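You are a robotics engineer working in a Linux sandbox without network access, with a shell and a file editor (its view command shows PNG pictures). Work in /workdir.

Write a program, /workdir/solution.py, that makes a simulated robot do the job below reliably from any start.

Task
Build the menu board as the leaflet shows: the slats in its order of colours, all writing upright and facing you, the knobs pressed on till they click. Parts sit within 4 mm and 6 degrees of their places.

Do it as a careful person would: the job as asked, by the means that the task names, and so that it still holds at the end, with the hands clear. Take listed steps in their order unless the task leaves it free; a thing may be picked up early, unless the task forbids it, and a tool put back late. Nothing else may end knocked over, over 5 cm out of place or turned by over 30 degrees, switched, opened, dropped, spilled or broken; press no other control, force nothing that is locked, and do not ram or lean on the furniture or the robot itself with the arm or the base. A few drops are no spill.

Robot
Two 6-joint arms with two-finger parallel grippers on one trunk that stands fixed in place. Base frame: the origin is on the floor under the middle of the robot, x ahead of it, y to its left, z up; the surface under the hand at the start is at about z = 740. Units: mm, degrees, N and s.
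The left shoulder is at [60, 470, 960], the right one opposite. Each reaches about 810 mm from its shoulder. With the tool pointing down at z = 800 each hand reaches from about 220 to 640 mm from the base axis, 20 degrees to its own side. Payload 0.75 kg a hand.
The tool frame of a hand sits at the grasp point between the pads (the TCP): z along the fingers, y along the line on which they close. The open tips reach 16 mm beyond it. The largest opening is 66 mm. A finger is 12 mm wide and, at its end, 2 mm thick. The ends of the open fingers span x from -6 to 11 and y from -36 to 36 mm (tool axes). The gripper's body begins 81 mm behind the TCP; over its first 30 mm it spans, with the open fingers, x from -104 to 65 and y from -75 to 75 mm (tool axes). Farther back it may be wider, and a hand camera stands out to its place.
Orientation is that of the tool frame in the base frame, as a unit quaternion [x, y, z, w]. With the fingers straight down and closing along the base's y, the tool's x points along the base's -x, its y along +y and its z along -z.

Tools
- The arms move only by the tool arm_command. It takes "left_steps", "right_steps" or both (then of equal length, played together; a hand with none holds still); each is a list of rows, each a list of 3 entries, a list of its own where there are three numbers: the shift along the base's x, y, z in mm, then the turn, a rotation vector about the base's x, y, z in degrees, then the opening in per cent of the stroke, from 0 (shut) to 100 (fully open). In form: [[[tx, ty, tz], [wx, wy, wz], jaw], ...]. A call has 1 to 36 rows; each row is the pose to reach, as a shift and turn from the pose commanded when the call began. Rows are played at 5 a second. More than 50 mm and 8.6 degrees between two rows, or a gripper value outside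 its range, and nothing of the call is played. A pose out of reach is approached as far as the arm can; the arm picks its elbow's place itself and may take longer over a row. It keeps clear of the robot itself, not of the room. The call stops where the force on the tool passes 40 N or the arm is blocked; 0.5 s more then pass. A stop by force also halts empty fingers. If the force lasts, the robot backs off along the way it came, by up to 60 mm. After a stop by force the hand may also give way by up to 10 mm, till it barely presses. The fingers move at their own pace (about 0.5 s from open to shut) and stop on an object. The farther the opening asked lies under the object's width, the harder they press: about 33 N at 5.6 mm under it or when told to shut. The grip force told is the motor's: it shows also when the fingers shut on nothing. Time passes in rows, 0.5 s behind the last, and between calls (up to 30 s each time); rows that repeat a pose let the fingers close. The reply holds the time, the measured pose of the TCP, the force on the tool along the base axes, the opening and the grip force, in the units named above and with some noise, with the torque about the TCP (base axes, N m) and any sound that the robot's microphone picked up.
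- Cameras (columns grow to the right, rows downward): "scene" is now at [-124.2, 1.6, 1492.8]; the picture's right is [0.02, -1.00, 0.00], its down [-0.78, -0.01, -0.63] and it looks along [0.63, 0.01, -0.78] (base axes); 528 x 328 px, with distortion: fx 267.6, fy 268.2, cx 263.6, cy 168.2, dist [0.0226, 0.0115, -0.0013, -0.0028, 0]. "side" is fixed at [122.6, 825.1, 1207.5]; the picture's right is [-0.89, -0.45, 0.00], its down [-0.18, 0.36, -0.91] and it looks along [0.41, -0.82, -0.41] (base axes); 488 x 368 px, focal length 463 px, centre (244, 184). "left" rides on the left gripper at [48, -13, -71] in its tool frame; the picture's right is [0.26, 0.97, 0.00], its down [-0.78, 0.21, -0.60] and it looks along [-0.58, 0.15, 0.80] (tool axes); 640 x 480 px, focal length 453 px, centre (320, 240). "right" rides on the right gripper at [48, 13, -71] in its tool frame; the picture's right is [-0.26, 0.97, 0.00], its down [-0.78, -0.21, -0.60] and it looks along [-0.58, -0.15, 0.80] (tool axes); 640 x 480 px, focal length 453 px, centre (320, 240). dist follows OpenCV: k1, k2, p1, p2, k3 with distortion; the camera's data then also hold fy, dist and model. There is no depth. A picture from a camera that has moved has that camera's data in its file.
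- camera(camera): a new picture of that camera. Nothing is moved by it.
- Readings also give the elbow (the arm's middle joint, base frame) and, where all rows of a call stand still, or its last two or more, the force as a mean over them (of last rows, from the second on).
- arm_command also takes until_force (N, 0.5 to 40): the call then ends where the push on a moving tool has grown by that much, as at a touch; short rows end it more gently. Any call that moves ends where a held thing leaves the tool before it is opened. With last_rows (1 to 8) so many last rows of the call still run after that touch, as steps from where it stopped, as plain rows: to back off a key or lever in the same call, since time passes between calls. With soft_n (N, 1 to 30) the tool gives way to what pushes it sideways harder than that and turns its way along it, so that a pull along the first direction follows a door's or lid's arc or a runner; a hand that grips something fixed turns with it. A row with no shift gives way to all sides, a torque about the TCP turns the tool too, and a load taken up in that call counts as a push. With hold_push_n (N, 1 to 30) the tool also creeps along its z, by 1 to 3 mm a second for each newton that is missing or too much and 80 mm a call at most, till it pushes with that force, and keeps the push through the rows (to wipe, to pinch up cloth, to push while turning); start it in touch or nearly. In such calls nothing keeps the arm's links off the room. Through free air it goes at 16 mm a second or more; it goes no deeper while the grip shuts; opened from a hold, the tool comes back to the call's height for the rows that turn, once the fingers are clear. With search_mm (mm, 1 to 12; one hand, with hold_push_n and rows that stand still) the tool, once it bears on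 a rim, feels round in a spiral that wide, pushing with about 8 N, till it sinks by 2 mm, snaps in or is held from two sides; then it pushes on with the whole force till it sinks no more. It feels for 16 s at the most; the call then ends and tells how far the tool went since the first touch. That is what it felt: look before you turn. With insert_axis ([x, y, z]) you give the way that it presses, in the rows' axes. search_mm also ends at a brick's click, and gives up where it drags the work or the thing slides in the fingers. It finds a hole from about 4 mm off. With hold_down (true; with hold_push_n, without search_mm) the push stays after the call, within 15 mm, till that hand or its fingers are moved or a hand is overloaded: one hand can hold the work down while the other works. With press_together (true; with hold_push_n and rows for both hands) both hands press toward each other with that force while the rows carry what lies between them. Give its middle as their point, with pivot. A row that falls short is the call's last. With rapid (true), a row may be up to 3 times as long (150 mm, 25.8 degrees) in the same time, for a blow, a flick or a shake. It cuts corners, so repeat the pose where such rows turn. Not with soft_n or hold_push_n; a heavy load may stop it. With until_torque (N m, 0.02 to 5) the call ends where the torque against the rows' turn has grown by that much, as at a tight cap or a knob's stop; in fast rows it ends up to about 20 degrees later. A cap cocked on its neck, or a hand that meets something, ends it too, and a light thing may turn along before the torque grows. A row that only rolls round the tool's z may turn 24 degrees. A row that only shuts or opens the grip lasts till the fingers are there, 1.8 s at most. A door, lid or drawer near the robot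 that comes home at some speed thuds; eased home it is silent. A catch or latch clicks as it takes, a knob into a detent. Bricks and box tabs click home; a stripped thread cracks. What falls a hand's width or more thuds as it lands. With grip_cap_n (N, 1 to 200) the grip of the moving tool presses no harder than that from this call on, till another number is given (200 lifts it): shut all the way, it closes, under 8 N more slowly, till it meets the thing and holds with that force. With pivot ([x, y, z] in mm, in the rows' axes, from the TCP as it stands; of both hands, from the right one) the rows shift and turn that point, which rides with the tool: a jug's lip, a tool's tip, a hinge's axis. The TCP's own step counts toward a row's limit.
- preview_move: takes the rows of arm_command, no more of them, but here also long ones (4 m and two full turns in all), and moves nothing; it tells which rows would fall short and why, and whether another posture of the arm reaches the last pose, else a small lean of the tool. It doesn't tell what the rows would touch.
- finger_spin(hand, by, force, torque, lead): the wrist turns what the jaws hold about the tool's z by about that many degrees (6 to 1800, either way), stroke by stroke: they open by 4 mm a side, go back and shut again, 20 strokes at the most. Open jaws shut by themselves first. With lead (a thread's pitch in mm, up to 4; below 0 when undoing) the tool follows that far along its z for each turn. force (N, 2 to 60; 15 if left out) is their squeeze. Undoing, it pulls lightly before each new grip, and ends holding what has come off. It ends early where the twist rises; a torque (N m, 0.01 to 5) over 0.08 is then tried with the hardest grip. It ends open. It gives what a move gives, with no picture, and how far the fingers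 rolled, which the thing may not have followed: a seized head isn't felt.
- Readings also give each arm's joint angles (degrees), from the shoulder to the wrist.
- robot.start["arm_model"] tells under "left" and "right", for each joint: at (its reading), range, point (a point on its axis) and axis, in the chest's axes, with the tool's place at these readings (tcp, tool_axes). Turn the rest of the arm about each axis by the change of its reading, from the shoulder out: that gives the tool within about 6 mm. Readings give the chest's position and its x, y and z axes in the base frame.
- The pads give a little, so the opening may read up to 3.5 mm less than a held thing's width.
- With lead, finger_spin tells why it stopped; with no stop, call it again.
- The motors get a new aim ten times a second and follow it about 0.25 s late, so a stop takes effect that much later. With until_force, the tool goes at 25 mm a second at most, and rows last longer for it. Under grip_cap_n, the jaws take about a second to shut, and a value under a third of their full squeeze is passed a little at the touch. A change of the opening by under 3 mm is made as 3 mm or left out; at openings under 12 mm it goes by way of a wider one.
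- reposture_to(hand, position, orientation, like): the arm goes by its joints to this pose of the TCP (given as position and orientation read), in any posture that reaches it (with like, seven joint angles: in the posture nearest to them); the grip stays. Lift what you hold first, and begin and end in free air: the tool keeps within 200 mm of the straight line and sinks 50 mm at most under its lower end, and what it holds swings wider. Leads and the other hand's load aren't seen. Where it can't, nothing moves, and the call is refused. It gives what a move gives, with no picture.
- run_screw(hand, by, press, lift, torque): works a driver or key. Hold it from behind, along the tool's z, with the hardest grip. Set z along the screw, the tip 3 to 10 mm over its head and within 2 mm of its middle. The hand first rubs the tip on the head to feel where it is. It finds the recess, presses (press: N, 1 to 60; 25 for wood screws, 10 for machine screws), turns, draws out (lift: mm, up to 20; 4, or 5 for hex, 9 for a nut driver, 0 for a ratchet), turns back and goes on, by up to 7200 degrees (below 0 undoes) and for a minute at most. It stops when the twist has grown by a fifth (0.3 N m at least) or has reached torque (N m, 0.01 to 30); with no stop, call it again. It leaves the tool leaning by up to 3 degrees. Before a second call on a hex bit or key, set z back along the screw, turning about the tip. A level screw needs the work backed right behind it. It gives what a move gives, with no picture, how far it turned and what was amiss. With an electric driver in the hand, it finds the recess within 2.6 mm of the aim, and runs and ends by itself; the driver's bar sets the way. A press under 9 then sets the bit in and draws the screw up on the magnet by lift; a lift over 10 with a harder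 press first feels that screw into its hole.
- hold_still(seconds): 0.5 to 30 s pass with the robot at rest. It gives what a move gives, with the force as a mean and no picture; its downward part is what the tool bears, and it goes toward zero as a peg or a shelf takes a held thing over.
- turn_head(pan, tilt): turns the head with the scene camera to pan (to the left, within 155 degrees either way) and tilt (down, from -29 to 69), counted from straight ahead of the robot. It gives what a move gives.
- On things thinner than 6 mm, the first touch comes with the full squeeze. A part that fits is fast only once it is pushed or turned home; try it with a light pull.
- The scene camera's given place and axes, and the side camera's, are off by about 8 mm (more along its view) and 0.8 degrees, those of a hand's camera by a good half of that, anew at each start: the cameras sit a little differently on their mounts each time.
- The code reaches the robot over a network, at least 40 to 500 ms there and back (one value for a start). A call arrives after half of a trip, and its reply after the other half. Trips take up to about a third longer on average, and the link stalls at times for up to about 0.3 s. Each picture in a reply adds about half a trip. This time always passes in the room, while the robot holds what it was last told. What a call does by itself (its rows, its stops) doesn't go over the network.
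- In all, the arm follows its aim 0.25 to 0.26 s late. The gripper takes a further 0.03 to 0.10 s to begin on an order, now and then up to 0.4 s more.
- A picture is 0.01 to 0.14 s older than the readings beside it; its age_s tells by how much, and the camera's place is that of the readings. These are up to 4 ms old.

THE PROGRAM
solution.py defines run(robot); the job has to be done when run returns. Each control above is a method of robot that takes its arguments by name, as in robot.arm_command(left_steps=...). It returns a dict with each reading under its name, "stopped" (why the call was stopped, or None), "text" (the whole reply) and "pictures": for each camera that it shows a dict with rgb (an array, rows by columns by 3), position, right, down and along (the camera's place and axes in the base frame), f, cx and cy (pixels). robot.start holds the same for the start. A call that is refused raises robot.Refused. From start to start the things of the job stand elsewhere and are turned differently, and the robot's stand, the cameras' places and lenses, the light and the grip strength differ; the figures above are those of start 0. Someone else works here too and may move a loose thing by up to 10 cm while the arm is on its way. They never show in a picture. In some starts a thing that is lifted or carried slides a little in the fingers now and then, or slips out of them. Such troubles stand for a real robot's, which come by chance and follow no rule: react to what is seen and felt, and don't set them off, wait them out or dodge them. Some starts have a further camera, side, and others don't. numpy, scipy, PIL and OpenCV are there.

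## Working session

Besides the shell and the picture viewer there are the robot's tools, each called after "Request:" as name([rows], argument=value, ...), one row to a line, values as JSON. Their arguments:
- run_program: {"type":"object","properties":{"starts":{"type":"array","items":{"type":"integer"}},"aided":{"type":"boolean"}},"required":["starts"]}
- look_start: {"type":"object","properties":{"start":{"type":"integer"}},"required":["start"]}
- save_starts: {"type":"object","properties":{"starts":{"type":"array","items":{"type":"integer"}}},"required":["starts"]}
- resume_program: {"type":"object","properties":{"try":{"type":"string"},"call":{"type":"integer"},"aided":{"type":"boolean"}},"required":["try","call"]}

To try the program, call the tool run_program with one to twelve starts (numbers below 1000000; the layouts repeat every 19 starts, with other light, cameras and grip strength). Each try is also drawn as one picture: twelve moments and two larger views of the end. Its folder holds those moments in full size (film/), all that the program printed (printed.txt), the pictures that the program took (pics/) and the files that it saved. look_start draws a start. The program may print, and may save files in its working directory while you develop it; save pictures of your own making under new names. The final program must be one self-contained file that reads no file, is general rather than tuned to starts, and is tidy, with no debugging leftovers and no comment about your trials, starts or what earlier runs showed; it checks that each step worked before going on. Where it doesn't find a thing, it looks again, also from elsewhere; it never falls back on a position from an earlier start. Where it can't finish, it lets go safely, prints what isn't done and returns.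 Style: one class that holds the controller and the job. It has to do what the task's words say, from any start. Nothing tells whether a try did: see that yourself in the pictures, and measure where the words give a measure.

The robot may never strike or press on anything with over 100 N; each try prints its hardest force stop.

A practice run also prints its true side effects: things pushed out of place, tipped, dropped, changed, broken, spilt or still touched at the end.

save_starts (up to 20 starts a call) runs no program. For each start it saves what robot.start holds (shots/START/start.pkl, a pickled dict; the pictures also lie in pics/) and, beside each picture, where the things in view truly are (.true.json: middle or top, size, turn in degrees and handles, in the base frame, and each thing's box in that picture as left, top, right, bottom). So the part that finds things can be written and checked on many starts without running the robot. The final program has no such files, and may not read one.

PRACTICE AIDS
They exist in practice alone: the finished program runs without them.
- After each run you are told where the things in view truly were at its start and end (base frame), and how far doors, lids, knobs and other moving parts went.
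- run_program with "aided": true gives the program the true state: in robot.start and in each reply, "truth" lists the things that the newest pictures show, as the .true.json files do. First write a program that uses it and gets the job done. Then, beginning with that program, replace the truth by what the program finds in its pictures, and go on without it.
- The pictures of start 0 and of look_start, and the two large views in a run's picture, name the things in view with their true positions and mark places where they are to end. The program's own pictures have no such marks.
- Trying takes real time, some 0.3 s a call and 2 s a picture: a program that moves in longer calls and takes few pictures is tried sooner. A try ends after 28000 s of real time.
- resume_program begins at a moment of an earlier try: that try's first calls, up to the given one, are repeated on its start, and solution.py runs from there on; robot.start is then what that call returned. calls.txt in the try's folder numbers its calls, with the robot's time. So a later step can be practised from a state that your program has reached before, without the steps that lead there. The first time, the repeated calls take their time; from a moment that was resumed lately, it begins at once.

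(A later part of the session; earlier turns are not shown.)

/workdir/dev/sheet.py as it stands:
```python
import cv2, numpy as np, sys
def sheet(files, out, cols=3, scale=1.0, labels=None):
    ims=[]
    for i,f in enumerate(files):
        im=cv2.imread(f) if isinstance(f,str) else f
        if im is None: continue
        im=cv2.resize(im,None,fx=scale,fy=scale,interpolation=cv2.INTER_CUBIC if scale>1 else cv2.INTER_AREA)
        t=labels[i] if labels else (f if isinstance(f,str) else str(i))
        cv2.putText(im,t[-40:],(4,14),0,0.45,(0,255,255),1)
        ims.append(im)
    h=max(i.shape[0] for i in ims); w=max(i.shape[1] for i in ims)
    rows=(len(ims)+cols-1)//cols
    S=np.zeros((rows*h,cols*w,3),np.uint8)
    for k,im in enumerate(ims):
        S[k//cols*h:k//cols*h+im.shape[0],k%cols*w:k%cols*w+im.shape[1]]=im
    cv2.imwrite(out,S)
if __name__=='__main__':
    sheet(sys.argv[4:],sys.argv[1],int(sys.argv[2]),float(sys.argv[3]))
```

```bash
cd /workdir; cut -c1-200 runs/027_start0/log.txt | grep -v GUESS | tail -90; echo; tail -8 runs/027_start17/log.txt | cut -c1-200
```

```text
ORDER (1, 2, 3, 4) 1.15
  way 32 [400.63  -3.16 -90.  ] strokes 2 ['rail', 'knob'] ['rail']
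LAY_ASIDE rail call 53 t 143 left cost 0 low 0 grip [ 3.  0. 12.] yaw 180.0 tilt 180.0
   est [469.5 465.9 753. ] yaw 0.3 tilt 0.0 true [473. 458. 753.] yaw -1 tilt 0 | foot [559.4  -4.1 755.1] yaw -133.3 tilt 0.0 true [556. -10. 755.] yaw -134 tilt 0
  way 22 [408.65  -5.54 -90.  ] strokes 2 ['knob'] []
LAY_ASIDE knob call 75 t 193 right cost 0 low 0 grip [ 3.  0. 13.] yaw 180.0 tilt 180.0
   est [ 455.5 -420.5  753. ] yaw -0.0 tilt 0.0 true [ 447. -423.  753.] yaw -105 tilt 0 | foot [559.7  -3.9 755.1] yaw -133.2 tilt 0.0 true [556. -10. 755.] yaw -134 tilt 0
  way 28 [403.79  -1.15 -90.  ] strokes 2 [] []
DRAG foot call 98 t 248
   drag [ 517.24   20.14 -165.  ] [525.   18.1 755.2] yaw -164.2 tilt 0.6 [7.0, 7.0, -1.9]
   drag [ 451.29  -14.95 -150.  ] [453.4 -21.4 755.4] yaw -153.0 tilt 0.5 [1.9, 3.3, -2.7]
   drag [ 486.65   20.41 -150.  ] [486.8  20.3 755.4] yaw -147.5 tilt 0.5 [-3.7, -5.0, 0.8]
   drag [ 428.79   46.44 -180.  ] [442.9  38.5 755.3] yaw 179.7 tilt 0.7 [6.5, 5.3, -0.8]
   drag [ 422.83    0.47 -135.  ] [432.8 -12.2 755.4] yaw -139.8 tilt 0.5 [2.4, 2.7, -0.2]
   drag [ 436.29   -9.86 -120.  ] [450.1 -22.2 755.7] yaw -124.8 tilt 0.3 [-0.8, -1.5, -1.9]
   drag [ 441.16  -12.4  -115.16] [453.1 -23.1 755.7] yaw -119.2 tilt 0.3 [-3.2, -4.0, 1.2]
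   est [453.4 -23.4 755.8] yaw -119.2 tilt 0.5 true [450. -31. 755.] yaw -120 tilt 0 | foot [453.4 -23.4 755.8] yaw -119.2 tilt 0.5 true [450. -31. 755.] yaw -120 tilt 0
  way 5 [421.64 -15.11 -90.  ] strokes 1 [] []
DRAG foot call 134 t 327
   drag [421.64 -15.11 -90.  ] [424.4  -5.4 755. ] yaw -91.8 tilt 0.3 [6.8, -4.1, 0.1]
   drag [419.65 -15.14 -88.24] [421.1  -5.7 754.9] yaw -89.7 tilt 0.6 [4.2, 0.2, 0.1]
   est [419.3  -6.2 755.6] yaw -89.1 tilt 0.9 true [416. -14. 755.] yaw -90 tilt 0 | foot [419.3  -6.2 755.6] yaw -89.1 tilt 0.9 true [416. -14. 755.] yaw -90 tilt 0
  way 1 [419.33  -6.19 -89.14] strokes 0 [] []
FIT post call 156 t 367 right cost 12 low 0 grip [-8.7  0.  37.7] yaw -0.0 tilt 140.0
    look 173 right !post:36/75
   SLID 173 post [-0.36 -0.07  0.92] [-0.04  4.22 -0.01] gap 22.6
   feel 183 True steps 6 [0. 0.] [ 1.64 -1.9  -3.75] [2.9, 1.8, 1.1]
    look 190 right !dish rack:29/53
   est [416.7 118.2 843.6] yaw 91.0 tilt 0.6 true [415. 111. 843.] yaw 90 tilt 0 | foot [419.7  -6.2 756.2] yaw -89.0 tilt 0.6 true [416. -14. 755.] yaw -90 tilt 0
FIT post call 190 t 425 right cost 0 low 0 grip [ 3.  0. 42.] yaw 180.0 tilt 180.0
   feel 220 True steps 10 [0. 0.] [-0.07  0.65 -6.97] [1.8, 2.6, 1.4]
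   est [419.9 -50.9 843.8] yaw -89.0 tilt 0.4 true [416. -59. 843.] yaw -90 tilt 0 | foot [419.7  -6.1 755.7] yaw -89.0 tilt 0.4 true [416. -14. 755.] yaw -90 tilt 0
FIT post call 230 t 480 right cost 0 low 0 grip [ 3.  0. 42.] yaw 180.0 tilt 180.0
   feel 259 False steps 9 [0. 0.] [-0.95  1.65 -0.25] [2.6, 1.7, 9.5]
   feel 273 True steps 7 [0.24 0.67] [ 0.73  0.46 -3.54] [3.0, 2.8, -0.6]
   est [ 421.2 -130.1  844.1] yaw -89.0 tilt 0.4 true [ 416. -138.  843.] yaw -90 tilt 0 | foot [419.7  -6.4 755.7] yaw -89.0 tilt 0.4 true [416. -14. 755.] yaw -90 tilt 0
FIT dish call 280 t 543 left cost 22 low 32 grip [20.3  0.  20.9] yaw 180.0 tilt 165.0
    look 294 left !foot:0/24
   feel 307 True steps 5 [0. 0.] [-0.1   0.88 -6.16] [2.2, -2.3, 1.5]
   est [418.9  33.1 787.3] yaw -89.0 tilt 0.3 true [416.  25. 786.] yaw -90 tilt 0 | foot [419.7  -6.3 756.3] yaw -89.0 tilt 0.3 true [416. -14. 755.] yaw -90 tilt 0
FIT price call 314 t 601 right cost 36 low 72 grip [ 3.   0.  20.5] yaw 180.0 tilt 180.0
    look 331 right !price rack:36/71
   feel 343 True steps 7 [0. 0.] [-0.14  0.49 -5.78] [2.5, 2.2, 0.7]
    look 345 right !post:11/22
    look 350 right !price rack:28/63
   est [421.2 -90.9 787.2] yaw -89.0 tilt 0.2 true [416. -99. 786.] yaw -90 tilt 0 | foot [419.8  -6.3 756.3] yaw -89.0 tilt 0.2 true [416. -14. 755.] yaw -90 tilt 0
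FIT dish call 350 t 656 left cost 6 low 0 grip [20.3  0.  20.9] yaw 180.0 tilt 165.0
   feel 375 True steps 3 [0. 0.] [ 0.05  0.84 -4.01] [5.2, -4.3, 1.2]
   est [418.9  33.1 819.5] yaw -89.0 tilt 0.3 true [416.  24. 818.] yaw -90 tilt 0 | foot [419.9  -6.3 756.4] yaw -89.0 tilt 0.3 true [416. -14. 755.] yaw -90 tilt 0
FIT price call 382 t 710 right cost 20 low 40 grip [ 3.9  0.  20.2] yaw 180.0 tilt 175.0
    look 399 right !price rack:22/57 !price:0/16
    look 403 right !price rack:18/31
   feel 410 True steps 6 [0. 0.] [-0.36  0.28 -4.17] [2.1, 1.9, 0.7]
    look 417 right !price rack:20/50 !price:0/15
   est [421.1 -90.9 819.3] yaw -89.0 tilt 0.2 true [416. -99. 818.] yaw -90 tilt 0 | foot [419.8  -6.4 756.4] yaw -89.0 tilt 0.2 true [416. -14. 755.] yaw -90 tilt 0
FIT dish call 417 t 764 left cost 1 low 0 grip [-4.7  0.  19.8] yaw -0.0 tilt 170.0
    look 438 left !dish rack:6/16
   SLID 438 dish [-0.5  -0.24  1.95] [-0.14 -0.6  -0.01] gap 4.7
   feel 446 True steps 7 [0. 0.] [-0.49 -0.01 -6.16] [3.6, -4.7, 0.1]
    look 453 left !dish:15/34 !dish:0/21
   est [418.9  33.  851.4] yaw -89.0 tilt 0.2 true [417.  25. 849.] yaw -90 tilt 0 | foot [419.8  -6.3 756.4] yaw -89.0 tilt 0.2 true [416. -14. 755.] yaw -90 tilt 0
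FIT price call 453 t 820 right cost 3 low 5 grip [ 3.9  0.  20.2] yaw 180.0 tilt 175.0
    look 458 right !price rack:59/104
    look 461 right !price rack:47/99
    look 470 right !price rack:23/71 !price:0/17
    look 474 right !price rack:14/30
   feel 482 True steps 7 [0. 0.] [ 0.01  0.24 -3.66] [1.9, 0.9, 1.0]
    look 484 right !price rack:12/25 !price:1/15
    look 489 right !price rack:18/62 !price:0/16 !price:0/16
   est [421.1 -91.  851.3] yaw -89.0 tilt 0.1 true [416. -98. 849.] yaw -90 tilt 0 | foot [419.8  -6.3 756.4] yaw -89.0 tilt 0.1 true [416. -14. 755.] yaw -90 tilt 0
FIT dish call 489 t 878 left cost 1 low 0 grip [-4.7  0.  19.8] yaw -0.0 tilt 170.0
    look 506 left !dish:0/24
    look 510 left !dish:0/24
   feel 518 True steps 7 [0. 0.] [-0.46  0.45 -5.34] [2.5, -3.2, 1.2]
    look 520 left !dish:0/23
    look 525 left !dish:1/21
   est [418.8  33.  883.4] yaw -89.0 tilt 0.1 true [416.  24. 881.] yaw -90 tilt 0 | foot [419.8  -6.3 756.4] yaw -89.0 tilt 0.1 true [416. -14. 755.] yaw -90 tilt 0
FIT price call 525 t 932 right cost 0 low 0 grip [ 3.   0.  20.5] yaw 180.0 tilt 180.0
    look 533 right !price rack:83/156
    look 539 right !price rack:36/170
    look 542 right !price rack:10/90
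    look 546 right !price rack:15/65 !price:0/15
   feel 553 True steps 6 [0. 0.] [-0.17  0.01 -4.7 ] [2.4, 2.4, 1.1]
    look 555 right !price:5/16
    look 560 right !price rack:11/92
   est [421.1 -91.  883.3] yaw -89.0 tilt 0.1 true [417. -99. 881.] yaw -90 tilt 0 | foot [419.7  -6.3 756.4] yaw -89.0 tilt 0.1 true [416. -14. 755.] yaw -90 tilt 0
FIT rail call 560 t 986 left cost 14 low 0 grip [-0.6  0.  12.4] yaw 180.0 tilt 160.0
   [572 arm_command] stopped in row 5 (left hand): the held thing left the tool; the commanded pose is now the measured one
   est [471.5 468.6 797.8] yaw 0.5 tilt 0.6 true [473. 458. 753.] yaw -1 tilt 0 | foot [419.7  -6.3 756.4] yaw -89.0 tilt 0.1 true [416. -14. 755.] yaw -90 tilt 0
FAILED the left arm was stopped: stopped in row 5 (left hand): the held thing left the tool; the commanded pose is now the measured one

COLOURS (3, 1, 4, 2) 2.0
ORDER (1, 2, 3, 4) 1.27
    look 41 right !price rack:11/31
  way 26 [347.55  -0.02 270.  ] strokes 2 ['rail', 'knob', 'knob'] ['rail', 'knob']
LAY_ASIDE rail call 48 t 114 left cost 0 low 0 grip [ 3.  0. 12.] yaw 180.0 tilt 180.0
   [60 arm_command] stopped in row 5 (left hand): the held thing left the tool; the commanded pose is now the measured one
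   est [312.8  32.8 794.9] yaw 91.2 tilt 0.5 true [317.  28. 753.] yaw 91 tilt 0 | foot [521.8   5.3 755.2] yaw 91.6 tilt 0.0 true [524.   3. 755.] yaw 91 tilt 0
FAILED the left arm was stopped: stopped in row 5 (left hand): the held thing left the tool; the commanded pose is now the measured one
```

```bash
cd /workdir; for s in 8 14 15; do tail -12 runs/027_start$s/log.txt | cut -c1-200; echo; done; tail -8 runs/027_start2/log.txt | cut -c1-200; ls runs/027_start8/v*.jpg | tail -3;  python3 dev/sheet.py /tmp/a.png 3 0.8 $(ls runs/027_start8/v*.jpg | tail -3) $(ls runs/027_start14/v*.jpg | tail -3) $(ls runs/027_start2/v*.jpg | tail -3)
```

```text
   feel 202 True steps 6 [0. 0.] [-1.07 -0.28 -6.83] [4.2, -4.5, 1.1]
   est [438.2  58.9 786.7] yaw -88.9 tilt 0.1 true [438.  59. 786.] yaw -89 tilt 0 | foot [439.   19.4 755.7] yaw -88.9 tilt 0.1 true [438.  20. 755.] yaw -89 tilt 0
FIT price call 212 t 378 right cost 37 low 72 grip [-1.2  0.  20.9] yaw -0.0 tilt 170.0
    look 217 right !foot:30/60
   feel 239 True steps 5 [0. 0.] [ 0.54 -0.15 -6.08] [1.3, 0.3, -1.2]
   est [440.6 -65.1 786.8] yaw -89.0 tilt 0.0 true [439. -65. 786.] yaw -89 tilt 0 | foot [439.1  19.4 755.8] yaw -89.0 tilt 0.0 true [438.  20. 755.] yaw -89 tilt 0
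FIT dish call 250 t 443 left cost 6 low 0 grip [20.3  0.  20.9] yaw 180.0 tilt 165.0
   feel 279 True steps 6 [0. 0.] [-0.68 -0.38 -4.71] [2.3, -3.3, 1.4]
    look 281 left !dish:22/40
    look 286 left !price:10/17
   est [439.2  59.1 815.3] yaw -88.6 tilt 1.0 true [438.  61. 818.] yaw -89 tilt 0 | foot [439.1  19.4 755.6] yaw -89.0 tilt 0.1 true [438.  20. 755.] yaw -89 tilt 0
FAILED the dish doesn't sit in its place

    look 303 right !price rack:37/106
    look 306 right !price rack:5/22
   feel 317 True steps 6 [0. 0.] [ 0.26 -0.06 -5.88] [1.8, 0.9, 1.5]
    look 324 right !price rack:14/30
   est [436.7 -82.5 818.7] yaw -90.9 tilt 0.1 true [435. -87. 818.] yaw -91 tilt 0 | foot [438.    2.1 755.8] yaw -90.9 tilt 0.1 true [436.  -3. 755.] yaw -91 tilt 0
FIT dish call 324 t 617 left cost 2 low 0 grip [-5.5  0.  19.4] yaw -0.0 tilt 165.0
    look 345 left !dish:0/21
   feel 352 True steps 6 [0. 0.] [ 0.1  -0.18 -3.67] [2.9, -3.4, 0.5]
    look 354 left !dish:0/21
    look 359 left !dish:0/20
   est [438.6  40.7 845.3] yaw -90.9 tilt 0.2 true [437.  36. 849.] yaw -91 tilt 0 | foot [438.    2.  755.9] yaw -90.9 tilt 0.1 true [436.  -3. 755.] yaw -91 tilt 0
FAILED the dish doesn't sit in its place

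   est [287.9  -9.2 851.3] yaw -90.7 tilt 0.2 true [289. -11. 849.] yaw -91 tilt 0 | foot [287.5 -48.4 756.1] yaw -90.7 tilt 0.2 true [289. -49. 755.] yaw -91 tilt 0
FIT price call 376 t 739 right cost 3 low 5 grip [ 2.1  0.  20.7] yaw 180.0 tilt 175.0
    look 381 right !price rack:50/93
    look 384 right !price rack:57/99
   feel 404 True steps 6 [0. 0.] [-0.12  0.36 -3.71] [0.3, 2.0, 1.4]
   est [ 286.4 -133.3  850.8] yaw -90.7 tilt 0.2 true [ 287. -134.  849.] yaw -90 tilt 0 | foot [287.4 -48.4 756.1] yaw -90.7 tilt 0.2 true [289. -49. 755.] yaw -91 tilt 0
FIT dish call 411 t 800 left cost 0 low 0 grip [-3.   0.  20.5] yaw -0.0 tilt 180.0
    look 428 left !dish:0/25
   feel 437 True steps 4 [0. 0.] [ 0.54  0.03 -3.66] [1.9, -3.1, 0.6]
    look 444 left !dish:0/26 !dish:0/31
   est [287.9  -9.4 880. ] yaw -90.8 tilt 0.4 true [289. -11. 881.] yaw -91 tilt 0 | foot [287.5 -48.4 756.1] yaw -90.7 tilt 0.2 true [289. -49. 755.] yaw -91 tilt 0
FAILED the dish doesn't sit in its place

LAY_ASIDE knob call 75 t 194 left cost 12 low 0 grip [-6.6 -3.8 10.2] yaw 30.0 tilt 150.0
    look 89 left !knob:17/46
   SLID 89 knob [-3.09  1.17  8.63] [ 0.02 -4.41  0.03] gap 21.2
    look 93 left !dish:9/15 !knob:27/50
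    look 93 left !dish:9/15 !knob:25/49
    look 93 left !knob:22/48
   est [455.5 448.8 783.1] yaw 45.3 tilt 0.4 true [450. 443. 792.] yaw -23 tilt 4 | foot [571.9 -55.4 755.1] yaw 65.1 tilt 0.1 true [567. -58. 755.] yaw 65 tilt 0
FAILED the knob isn't seen in the hand
runs/027_start8/v0272.jpg
runs/027_start8/v0281.jpg
runs/027_start8/v0286.jpg
```

View /tmp/a.png

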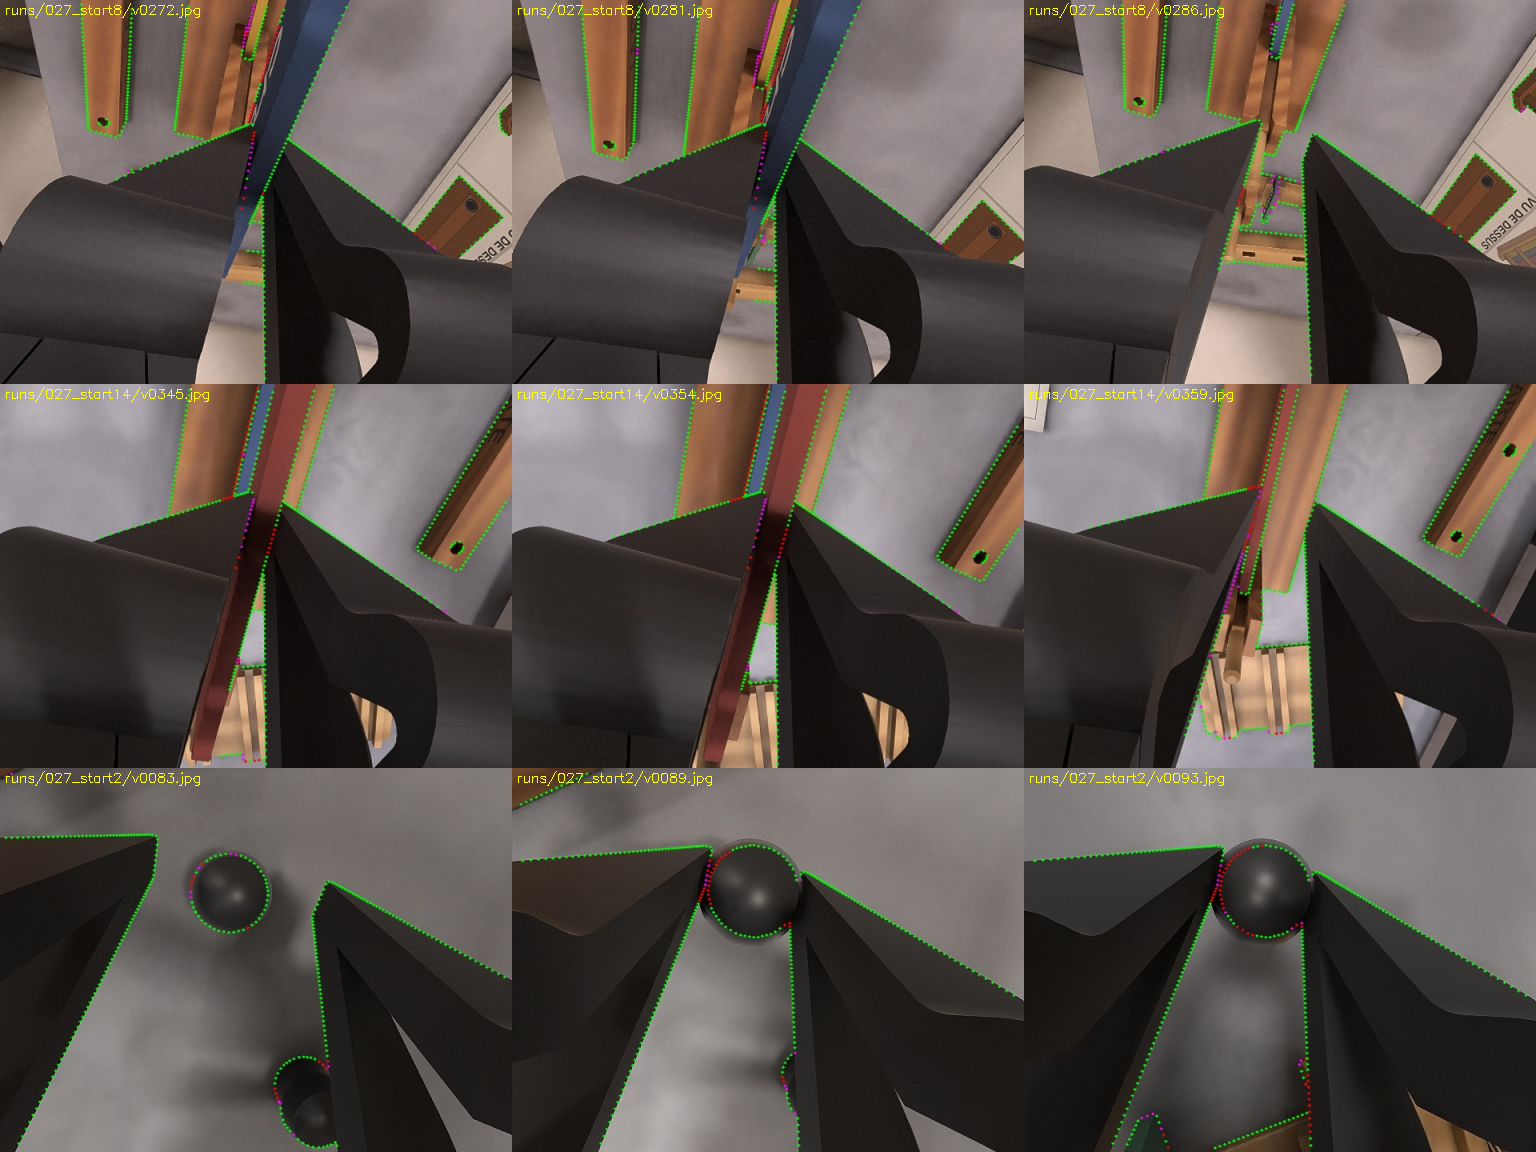

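```bash
cd /workdir && wc -l src/*.py dev/*.py && cat src/a_geo.py
```

```text
   467 src/a_geo.py
   204 src/b_est.py
   197 src/c_find.py
   194 src/d_move.py
   202 src/e_hand.py
   196 src/f_foot.py
    52 dev/ba.py
    39 dev/base.py
     8 dev/build.py
    39 dev/e1.py
    21 dev/e10.py
     9 dev/e11.py
    11 dev/e12.py
    66 dev/e2.py
     8 dev/e3.py
    53 dev/e3lib.py
    19 dev/e4.py
    19 dev/e5.py
    16 dev/e6.py
    30 dev/e7.py
    14 dev/e8.py
     6 dev/e9.py
   164 dev/geo.py
   146 dev/harness.py
    15 dev/kin.py
    18 dev/mock.py
     6 dev/replay.py
    77 dev/shapes.py
    18 dev/sheet.py
    14 dev/t1.py
    33 dev/t10.py
    26 dev/t11.py
    44 dev/t12.py
    15 dev/t13.py
    12 dev/t14.py
    18 dev/t15.py
     9 dev/t16.py
    15 dev/t17.py
    17 dev/t18.py
    16 dev/t19.py
    11 dev/t2.py
    11 dev/t20.py
    13 dev/t21.py
    11 dev/t22.py
     7 dev/t23.py
    11 dev/t24.py
     2 dev/t25.py
    20 dev/t26.py
    19 dev/t27.py
     7 dev/t3.py
    39 dev/t4.py
     7 dev/t5.py
    20 dev/t6.py
    16 dev/t7.py
    22 dev/t8.py
    13 dev/t9.py
  2762 total
"""Builds the menu board: foot, three posts, four pairs of slats, top rail and three knobs.

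The parts' known shapes are fitted to the outlines in the pictures. One Kalman filter holds the parts' places together
with the errors of both arms and of the cameras, so every picture also calibrates the robot. Moves are planned against
these estimates and corrected for the joints' friction. Lengths are in mm, angles in radians unless a name says otherwise.
"""
import collections
import contextlib
import itertools
from types import SimpleNamespace

import cv2
import numpy as np
from scipy.sparse.csgraph import dijkstra
from scipy.spatial import ConvexHull
from scipy.spatial.distance import cdist
from scipy.spatial.transform import Rotation

DEG = np.pi / 180
X, Y, Z = np.eye(3)
TABLE = 740.0
WOOD, YELLOW, BLUE, RED, GREEN, TINTED, DARK, PLAIN = range(8)
COLOURS = {YELLOW: "yellow", BLUE: "blue", RED: "red", GREEN: "green"}
HOLES = (-124.0, 45.0, 124.0)
SLOTS = (-90.0, -30.0, 30.0, 90.0)
PADS, TIPS = (3.0, 0.0, 10.0), (3.6, 0.0, 17.5)  # the middle of the pads and of the fingertips in the tool frame
STANDS = {"foot": 15, "rail": 13, "knob": 13, "leaflet": 39}
BOTTOM = {"post": -93, "dish": -16, "price": -16, "rail": -13, "knob": -13}
BANDS = [[(x, -0.1, z - 0.16 * (x + 213)) for x in range(-228, -197, 3)] for z in (-8.2, 0.8, 9.8, 18.8)]  # the slats in the leaflet's last drawing
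RIM = {"post": 15, "dish": 144, "price": 144, "rail": 181, "knob": 181}  # where a part first meets its seat, over the foot's middle


class Record(SimpleNamespace):
    """Named values, compared by identity."""
    __eq__, __hash__ = object.__eq__, object.__hash__


class Failed(Exception):
    """A step did not work."""


# ---------------------------------------------------------------- frames

def rot(vector):
    return Rotation.from_rotvec(vector).as_matrix()


def rotvec(R):
    return Rotation.from_matrix(R).as_rotvec()


def frame(p=(0, 0, 0), R=np.eye(3)):
    """Homogeneous frame(s); p and R may be stacks."""
    p = np.asarray(p, float)
    T = np.zeros(np.broadcast_shapes(p.shape[:-1], R.shape[:-2]) + (4, 4))
    T[..., :3, :3], T[..., :3, 3], T[..., 3, 3] = R, p, 1
    return T


def turn(axis, angle):
    return frame(R=rot(np.multiply.outer(angle, axis)))


def inv(T):
    R = np.swapaxes(T[..., :3, :3], -1, -2)
    return frame(-(R @ T[..., :3, 3:])[..., 0], R)


def apply(T, points):
    return np.asarray(points, float) @ np.swapaxes(T[..., :3, :3], -1, -2) + T[..., None, :3, 3]


def adjoint(T):
    """Takes a small shift and turn in T's own axes to a twist about the base origin."""
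    R = T[:3, :3]
    return np.block([[R, np.cross(T[:3, 3], R.T).T], [np.zeros((3, 3)), R]])


def apart(A, B):
    """Distance and angle between two frames."""
    return np.linalg.norm(A[:3, 3] - B[:3, 3]), np.linalg.norm(rotvec(A[:3, :3] @ B[:3, :3].T))


def between(A, B, share):
    """Frames on the straight way from A to B."""
    share = np.asarray(share, float)[:, None]
    return frame(A[:3, 3] + share * (B - A)[:3, 3], rot(share * rotvec(B[:3, :3] @ A[:3, :3].T)) @ A[:3, :3])


def heading(T):
    return np.arctan2(T[1, 0], T[0, 0])


def wrap(angle):
    return (angle + np.pi) % (2 * np.pi) - np.pi


def spread(shift, degrees):
    """Standard deviations of a pose along and about its own axes."""
    return np.r_[np.broadcast_to(shift, 3), np.broadcast_to(degrees, 3) * DEG]


# ---------------------------------------------------------------- shapes

def solid(points, paint):
    points = np.array(points, float)
    hull = ConvexHull(points)
    faces = hull.equations
    edges = [(*np.delete(hull.simplices[f], k), f, g) for f, near in enumerate(hull.neighbors)
             for k, g in enumerate(near) if g > f and faces[f, :3] @ faces[g, :3] < 0.99999]
    middle = (points.min(0) + points.max(0)) / 2
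    return Record(points=points, faces=faces, edges=np.array(edges), planes=np.unique(faces.round(6), axis=0), paint=paint,
                  middle=middle, half=points.max(0) - middle, radius=np.linalg.norm(points - middle, axis=1).max())


def box(x, y, z, paint, bevel=0.0):
    corners = np.array(list(itertools.product(x, y, z)), float)
    if bevel:
        inward = np.sign(corners.mean(0) - corners) * bevel
        corners = np.vstack([corners + inward * axes for axes in 1 - np.eye(3)])
    return solid(corners, paint)


def round_solid(profile, paint, x=0.0):
    angles = np.arange(16) * np.pi / 8
    return solid([(x + r * np.cos(a), r * np.sin(a), z) for r, z in profile for a in angles], paint)


def shape(kind, paint=None):
    """The convex solids of a thing in its own frame: x along its length, z up, the writing towards -y."""
    if kind == "foot":
        return [box((-150, 150), (-45, 45), (-15, 15), WOOD, 1.5)] + [box((x - 6.7, x + 6.7), (-9.5, 9.5), (15, 15.05), DARK) for x in HOLES]
    if kind == "rail":
        return [box((-140, 140), (-14, 14), (-13, 13), WOOD, 0.4)] + [round_solid([(5.2, 13), (5.2, 13.05)], DARK, x) for x in HOLES]
    if kind == "post":
        cheek = ((12, -73), (12, 55.8), (5.5, 55.8), (3.75, 49.8), (3.75, -73))
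        return [solid([(x, side * y, z) for x in (-12, 12) for y, z in cheek], WOOD) for side in (-1, 1)] + [
            box((-5.5, 5.5), (-3.75, 3.75), (-73, 55.8), WOOD), round_solid([(4, 55.8), (4, 91), (2.5, 93)], WOOD),
            box((-6, 6), (-9, 9), (-93, -73), WOOD)]
    if kind == "knob":
        return [round_solid([(10.35, -13), (10.35, -2.7)], DARK), round_solid([(10.35, -2.7), (11.25, 3.2), (9.4, 10), (3, 12.6)], DARK)]
    if kind in ("dish", "price"):
        half = 77.5 if kind == "dish" else 32.5
        return [box((-half, half), (-3, 3), (-16, 16), paint)]
    if kind == "leaflet":
        drawings = (itertools.product((-90.7, 90.7), (-27.8, 27.8)), ((-242.3, 35.5), (-160.3, 23.8), (-162.7, -17.2), (-241.7, -7.2)),
                    ((-250, -19.8), (-249.7, -12.8), (-242, -6.5), (-154, -16.8), (-154.3, -24.5), (-164.7, -34.5)))
        return [box((-314, 106), (0, 120), (-45.5, 251.5), PLAIN)] + [solid([(x, y, z) for x, z in corners for y in (-0.05, 0)], WOOD) for corners in drawings]
    if kind == "post rack":
        return [box((-28, 28), (-110, 110), (0, 26), WOOD)]
    width = (-54.2, 54.2) if kind == "dish rack" else (-22.5, 22.5)
    return [box(width, (-115, 115), (0, 5), paint)] + [box(width, (y - 11.65, y + 11.65), (5, 15.2), paint) for y in SLOTS]


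def corners_of(solids):
    points = np.vstack([body.points for body in solids])
    return np.array(list(itertools.product(*zip(points.min(0), points.max(0)))))


def standing(kind):
    """A thing's frame when it stands on a spot of the table."""
    return frame(STANDS.get(kind, 0) * Z) @ turn(X, -30 * DEG * (kind == "leaflet"))


def fan(point, turns, leans):
    """Frames at a point that look down, turned about the vertical and leant about their y (degrees)."""
    return np.array([frame(point, rot(a * DEG * Z) @ rot((180 + lean) * DEG * Y)) for a in turns for lean in leans])


def holds(kind):
    """Ways to hold a thing: the frames between the pads in its own frame, a cost for each, and the width held."""
    if kind == "post":
        pads = fan((0, 0, 32), (0, 90, 180, 270), range(-60, 61, 10))
        return pads, 20 * np.abs(pads[:, 0, 1]), 24
    if kind == "knob":
        return fan((0, 0, 3), range(0, 360, 15), range(-45, 46, 15)), 0, 22
    if kind == "rail":
        pads = np.vstack([fan((x, 0, z), (0, 180), range(-60, 61, 10)) for x in (0, -15, 15) for z in (2, 6)])
        return pads, 2 * np.abs(pads[:, 0, 3]) + 2 * (pads[:, 2, 3] - 2), 28
    pads = np.vstack([fan((x, 0, 10.5), (0, 180), range(-40, 41, 5)) for x in ((0, -20, 20) if kind == "dish" else (0,))])
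    return pads, 0.2 * np.abs(pads[:, 0, 3]), 6


def on_table(x, y, yaw, height):
    return frame(np.stack(np.broadcast_arrays(x, y, TABLE + height), -1)) @ turn(Z, yaw)


def wheeled(pose, end, drive, spin):
    """The foot's x, y and yaw after the held end has moved it as friction allows: along itself, or round a point past its middle."""
    x, y, yaw = pose
    ahead, back = drive - 65 * end, 65 * end
    return x + ahead * np.cos(yaw) + back * np.cos(yaw + spin), y + ahead * np.sin(yaw) + back * np.sin(yaw + spin), yaw + spin


def finger_shapes(gap):
    """Both fingers in the tool frame: a wedge each, and the bulge at its root."""
    wedge = [(x, y, 17.5) for x in (-1.4, 8.6) for y in (0.05, 1.75)] + [(-21.9, 5.75, -40), (-21.9, 26.9, -40), (24.85, 5.75, -40), (20.15, 26.9, -40)]
    bulge = [(x, y, z) for x, z in ((24, -40), (27, -45), (27, -52), (20, -62), (-24, -62), (-24, -40)) for y in (5.5, 42)]
    return [solid([(x, side * (gap / 2 + y), z) for x, y, z in points], paint)
            for side in (-1, 1) for points, paint in ((wedge, DARK), (bulge, PLAIN))]


def chain(start, end):
    """Overlapping balls (x, y, z, radius) from one ball to another."""
    start, end = np.array(start, float), np.array(end, float)
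    length, balls, share = np.linalg.norm((end - start)[:3]), [end], 0.0
    while share < 1:
        balls.append(start + share * (end - start))
        share += max(1.1 * balls[-1][3], 3.5) / length
    return balls


def gripper_balls(gap, side):
    """The gripper with its two cameras, as balls in the tool frame."""
    finger = sum((chain((x, 1.2, 15.5, 1.6), root) for x, root in (
        (0, (-17, 10, -40, 5.5)), (0, (-17, 22, -40, 5.5)), (7.2, (20, 10, -40, 5.5)), (7.2, (16, 22, -40, 5.5)), (3.6, (1.5, 16, -40, 11)))), [])
    finger = np.array(finger + chain((-14, 15, -51, 12), (16, 15, -51, 12)) + chain((-13, 31, -53, 12), (15, 31, -53, 12))) + (0, gap / 2, 0, 0)
    half = chain((-9, 0, -78, 16), (-9, 60, -78, 16)) + chain((9, 0, -78, 16), (9, 60, -78, 16)) + chain((-82, 7, -106, 23), (-30, 5, -125, 15))
    body = chain((-6, 0, -112, 34), (-6, 0, -200, 38)) + chain((54, 13 * side, -73, 15), (20, 0, -97, 7))
    return np.vstack([np.vstack([finger, half]) * (1, mirror, 1, 1) for mirror in (-1, 1)] + body)


def thing_balls(solids):
    """Balls along the edges of the box round a thing."""
    lines = [np.linspace(a, b, int(np.abs(a - b).max() / 9) + 2) for a, b in itertools.combinations(corners_of(solids), 2) if (a != b).sum() == 1]
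    return np.pad(np.unique(np.vstack(lines), axis=0), ((0, 0), (0, 1)), constant_values=1)


def carried(T, balls):
    """The balls, given in the frame(s) T, in the room."""
    centres = apply(T, balls[:, :3])
    return np.concatenate([centres, np.broadcast_to(balls[:, 3:], centres.shape[:-1] + (1,))], -1)


# ---------------------------------------------------------------- pictures

def camera_frame(data):
    return frame(data["position"], Rotation.from_matrix(np.column_stack([data["right"], data["down"], data["along"]])).as_matrix())


def ramp(value, low, high):
    return np.clip((value - low) / (high - low), 0, 1)


def colour_cast(view):
    """Log colour ratios of the table's grey; nan where little of it shows."""
    spots = grid(range(280, 700, 5), range(-520, 460, 5))
    pixels = pixels_at(view, np.moveaxis(cv2.blur(view.rgb, (3, 3)), 2, 0), spots[in_picture(view, *project(view, spots))]).T + 4
    ratios = np.log(pixels[:, ::2] / pixels[:, 1:2])[pixels.mean(1) > 60]
    grey = np.zeros(2)
    for radius in (0.25, 0.12, 0.07, 0.07):
        near = np.linalg.norm(ratios - grey, axis=1) < radius
        grey = np.median(ratios[near], axis=0) if near.sum() > 100 else np.full(2, np.nan)
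    return grey


def paint_maps(rgb, grey):
    """For each paint, how much each pixel looks like it."""
    image = cv2.GaussianBlur(rgb, (0, 0), 0.8) + 4
    u = np.log(image[..., 0] / image[..., 1]) - np.float32(grey[0])
    v = np.log(image[..., 2] / image[..., 1]) - np.float32(grey[1])
    light = image.mean(2)
    strength, hue = np.hypot(u, v) * ramp(light, 10, 34), np.degrees(np.arctan2(v, u))
    bands = ((-51, 18, 0.2, 0.36), (-80, 11, 0.4, 0.6), (125, 35, 0.08, 0.2), (-8, 22, 0.25, 0.45), (-135, 32, 0.15, 0.3))
    maps = [ramp(np.abs((hue - middle + 180) % 360 - 180), half + 4, half - 4) * ramp(strength, low, high) for middle, half, low, high in bands]
    tinted = cv2.dilate(np.max(maps, axis=0), np.ones((3, 3)))
    return np.stack(maps + [tinted, -np.log(light) / 0.7]).astype(np.float32)


def project(view, points):
    """Pixels and depths of points."""
    local = (points - view.T[:3, 3]) @ view.T[:3, :3]
    x, y = np.moveaxis(local[..., :2] / np.maximum(local[..., 2:], 1.0), -1, 0)
    if view.dist is not None:
        k1, k2, p1, p2, k3 = view.dist
        r2 = np.minimum(x * x + y * y, 3)
        gain = 1 + r2 * (k1 + r2 * (k2 + r2 * k3))
        x, y = x * gain + 2 * p1 * x * y + p2 * (r2 + 2 * x * x), y * gain + p1 * (r2 + 2 * y * y) + 2 * p2 * x * y
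    return np.stack([x, y], -1) * view.f + view.centre, local[..., 2]


def pixel_motion(view, points):
    """How the points' pixels move under a twist about the base origin, (n, 2, 6)."""
    local = (points - view.T[:3, 3]) @ view.T[:3, :3]
    slope = (view.T[:3, :2].T - (local[:, :2] / local[:, 2:])[:, :, None] * view.T[:3, 2]) * (view.f / local[:, 2:])[:, :, None]
    return np.concatenate([slope, np.cross(points[:, None], slope)], 2)


def in_picture(view, px, depth, border=5):
    return (depth > 20) & (px >= border).all(-1) & (px < np.array(view.size) - border).all(-1)


def pixels_at(view, image, points):
    column, row = project(view, points)[0].round().astype(int).T
    return image[..., row, column]


def cast(eye, rays, placed):
    """Distance (in ray lengths) and index of the first solid that each ray meets."""
    nearest, which = np.full(len(rays), np.inf), np.full(len(rays), -1)
    unit = rays / np.linalg.norm(rays, axis=1, keepdims=True)
    for k, (body, T) in enumerate(placed):
        origin = (eye - T[:3, 3]) @ T[:3, :3]
        towards = T[:3, :3] @ (body.middle - origin)
        i = np.flatnonzero(towards @ towards - np.maximum(unit @ towards, 0) ** 2 < body.radius ** 2)
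        if len(i):
            slope = rays[i] @ (T[:3, :3] @ body.planes[:, :3].T)
            t = -(body.planes[:, :3] @ origin + body.planes[:, 3]) / np.where(np.abs(slope) < 1e-9, 1e-9, slope)
            enter, leave = np.where(slope < 0, t, -np.inf).max(1), np.where(slope >= 0, t, np.inf).min(1)
            hit = (enter < leave) & (enter > 0) & (enter < nearest[i])
            nearest[i[hit]], which[i[hit]] = enter[hit], k
    return nearest, which


def behind_balls(eye, points, balls, beyond=0.0):
    """Which points are covered by one of the balls (x, y, z, radius) that lies less than `beyond` past them."""
    rays = points - eye
    length = np.linalg.norm(rays, axis=-1, keepdims=True)
    towards = balls[:, :3] - eye
    along = (rays / length) @ towards.T
    return (((towards ** 2).sum(1) - along ** 2 < balls[:, 3] ** 2) & (along > 0) & (along < length + beyond)).any(-1)


def some(edges, chosen):
    return Record(**{name: value[chosen] for name, value in vars(edges).items()})


def outline(view, placed, spacing, border=5):
    """Points, `spacing` pixels apart, on the visible outlines where a solid stands against another paint."""
    eye, rows = view.T[:3, 3], [np.zeros((0, 7))]
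    for k, (body, T) in enumerate(placed):
        facing = body.faces[:, :3] @ ((eye - T[:3, 3]) @ T[:3, :3]) + body.faces[:, 3] > 0
        rim = body.edges[facing[body.edges[:, 2]] != facing[body.edges[:, 3]]]
        if body.paint == PLAIN or not len(rim):
            continue
        corners = apply(T, body.points) - eye
        a, b = corners[rim[:, 0]], corners[rim[:, 1]]
        side = np.cross(a, b)
        size = np.linalg.norm(side, axis=1) + 1e-9
        pixels = view.f[0] * size / np.linalg.norm(a + b, axis=1) * 2 / np.maximum((a + b) @ view.T[:3, 2] / 2, 40)
        count = (pixels / spacing + np.arange(len(rim)) * 0.618 % 1).astype(int)
        i = np.repeat(np.arange(len(rim)), count)
        share = (np.arange(len(i)) - (np.cumsum(count) - count)[i] + 0.5) / count[i]
        side *= (-np.sign(side @ (corners.mean(0))) / size)[:, None]
        rows.append(np.column_stack([eye + a[i] + share[:, None] * (b - a)[i], side[i], np.full(len(i), k)]))
    rows = np.vstack(rows)
    px, depth = project(view, rows[:, :3])
    shown = in_picture(view, px, depth, border)
    rows, depth = rows[shown], depth[shown]
    points, side, index = rows[:, :3], rows[:, 3:6], rows[:, 6].astype(int)
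    normal = side @ view.T[:3, :2]
    normal /= np.linalg.norm(normal, axis=1, keepdims=True)
    pixel = side * (depth / view.f[0])[:, None]
    paints = np.array([body.paint for body, _ in placed] + [-1])
    _, inner = cast(eye, points - 1.5 * pixel - eye, placed)
    distance, outer = cast(eye, points + 3 * pixel - eye, placed)
    edges = Record(points=points, normal=normal, solid=index, paint=paints[index], depth=depth)
    return some(edges, (inner == index) & (distance > 0.97) & (paints[outer] != paints[index]))


def contrast(view, edges, px, width):
    """How much more of its paint lies just inside than just outside of each outline point, for stacks of trial pixels."""
    def paint_at(where):
        column, row = (np.clip(where[..., k] + 0.5, 0, view.size[k] - 1).astype(int) for k in (0, 1))
        return view.maps[edges.paint, row, column]
    return np.clip(paint_at(px - width * edges.normal) - paint_at(px + width * edges.normal), -0.5, 1)


def scan(view, placed, spots, turns, width):
    """How well solids that are placed round the origin fit the picture, when moved to each spot with each turn."""
    distance = np.linalg.norm(spots - view.T[:3, 3], axis=1).mean()
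    cells = np.unique((spots - spots.min(0)) // (distance / 3.5), axis=0, return_inverse=True)[1].ravel()
    scores = np.zeros((len(spots), len(turns)))
    for cell, k in itertools.product(range(cells.max() + 1), range(len(turns))):
        middle = spots[cells == cell].mean(0)
        there = frame(middle, rot(turns[k] * Z))
        edges = outline(view, [(body, there @ T) for body, T in placed], view.spacing / 1.5, -300)
        edges = some(edges, slice(None, None, len(edges.paint) // 110 + 1))
        px, depth = project(view, edges.points + (spots[cells == cell] - middle)[:, None])
        fit = contrast(view, edges, px, max(width * view.f[0] / distance, 1.3)) * in_picture(view, px, depth)
        scores[cells == cell, k] = fit.sum(1) / max(len(edges.paint), 6)
    return scores


def grid(xs, ys, z=TABLE):
    return np.array(list(itertools.product(xs, ys, [z])), float)


def edge_offsets(view, edges, px, reach):
    """How far along its normal, within `reach` pixels, each outline point finds its edge; nan where there is none."""
    def sample(image, where):
        where = where.astype(np.float32)
        return cv2.remap(image, where[..., 0], where[..., 1], cv2.INTER_LINEAR, borderMode=cv2.BORDER_REPLICATE)
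    span = np.ceil(reach.max()) + 4
    steps = np.arange(-span, span + 0.1, 0.5)
    line = px[:, None] + steps[:, None] * edges.normal[:, None]
    profile = np.zeros(line.shape[:2], np.float32)
    for paint in np.unique(edges.paint):
        profile[edges.paint == paint] = sample(view.maps[paint], line[edges.paint == paint])
    broad, sharp = np.zeros_like(profile), np.zeros_like(profile)
    broad[:, 4:-4], sharp[:, 2:-2] = profile[:, :-8] - profile[:, 8:], profile[:, :-4] - profile[:, 4:]
    share = steps / reach[:, None]
    best = ((np.minimum(broad, 1) + 0.5 * np.minimum(sharp, 1)) * (1 - 0.3 * share ** 2) * (np.abs(share) <= 1)).argmax(1).clip(7, len(steps) - 8)
    each = np.arange(len(best))
    window = line[each[:, None], best[:, None] + np.arange(-5, 6)]
    tangent = edges.normal[:, None, ::-1] * (1, -1)
    colours = sum(sample(view.rgb, window + k * tangent) for k in (-1.5, 0, 1.5)) / 3
    change = colours[:, :2].mean(1) - colours[:, -2:].mean(1)
    slope = np.einsum("nkc,nc->nk", colours[:, :-1] - colours[:, 1:], change)
    slope = np.maximum(slope - 0.35 * slope.max(1, keepdims=True), 0)
    offset = steps[best] + 0.5 * (slope @ (np.arange(10) - 4.5)) / (slope.sum(1) + 1e-6)
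    return np.where((broad[each, best] > 0.4) & (np.linalg.norm(change, axis=1) > 8), offset, np.nan)


# ---------------------------------------------------------------- arms

UPPER_ARM, FOREARM, HAND = 305.9, 300.0, 199.8
CROOK = np.arctan2(60, 300)
LOWEST = np.array([-150, -95, 22, -170, 9, -171]) * DEG
HIGHEST = np.array([150, 67, 155, 170, 121, 171]) * DEG
SWEEP = np.array([520, 480, 380, 220, 220, 110])  # mm that the gripper goes per radian of each joint
PARKED = np.array([0, -25, 110, 0, 85, 0]) * DEG


def forward(q, stretch=(0, 0)):
    """For joint angles (n, 6): the tool frames, and a point on and the direction of each joint's axis, from the shoulder."""
    links = ((Z, 0 * Z), (Y, (UPPER_ARM + stretch[0]) * np.array([np.sin(CROOK), 0, np.cos(CROOK)])),
             (Y, (FOREARM + stretch[1]) * Z), (Z, 0 * Z), (Y, 0 * Z), (Z, HAND * Z))
    R, p, points, axes = np.eye(3), np.zeros((len(q), 3)), [], []
    for angle, (axis, link) in zip(q.T, links):
        R = R @ rot(angle[:, None] * axis)
        points.append(p)
        axes.append(R @ axis)
        p = p + R @ link
    return frame(p, R), np.stack(points, 1), np.stack(axes, 1)


def inverse(T, stretch=(0, 0)):
    """Joint angles, elbow up, for tool frames (n, 4, 4) given from the shoulder; out of reach, the arm is straight."""
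    upper, fore = UPPER_ARM + stretch[0], FOREARM + stretch[1]
    wrist = T[:, :3, 3] - HAND * T[:, :3, 2]
    waist, far = np.arctan2(wrist[:, 1], wrist[:, 0]), np.linalg.norm(wrist, axis=1)
    slope = np.arccos(wrist[:, 2] / far)
    raised = slope - np.arccos(np.clip((upper ** 2 + far ** 2 - fore ** 2) / (2 * upper * far), -1, 1)) - CROOK
    lowered = slope + np.arccos(np.clip((fore ** 2 + far ** 2 - upper ** 2) / (2 * fore * far), -1, 1))
    M = rot(-lowered[:, None] * Y) @ rot(-waist[:, None] * Z) @ T[:, :3, :3]
    return np.column_stack([waist, raised, lowered - raised, np.arctan2(M[:, 1, 2], M[:, 0, 2]),
                            np.arccos(np.clip(M[:, 2, 2], -1, 1)), np.arctan2(M[:, 2, 1], -M[:, 2, 0])])


def weight_levers(q):
    """The lever (in metres) of the hand's weight about each joint."""
    T, points, axes = forward(q)
    return -np.cross(axes, apply(T, [(-10, 0, -120)]) - points)[..., 2] / 1000


def slack(q):
    """The angle left to the nearest joint limit."""
    return np.minimum(q - LOWEST, HIGHEST - q).min(-1)


def strain(q):
    """A cost for postures near a limit, a straight elbow or a straight wrist."""
    near = np.maximum(np.array([10, 10, 25, 15, 25, 15]) - np.minimum(q - LOWEST, HIGHEST - q) / DEG, 0)
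    return 0.05 * (near ** 2).sum(-1)
```

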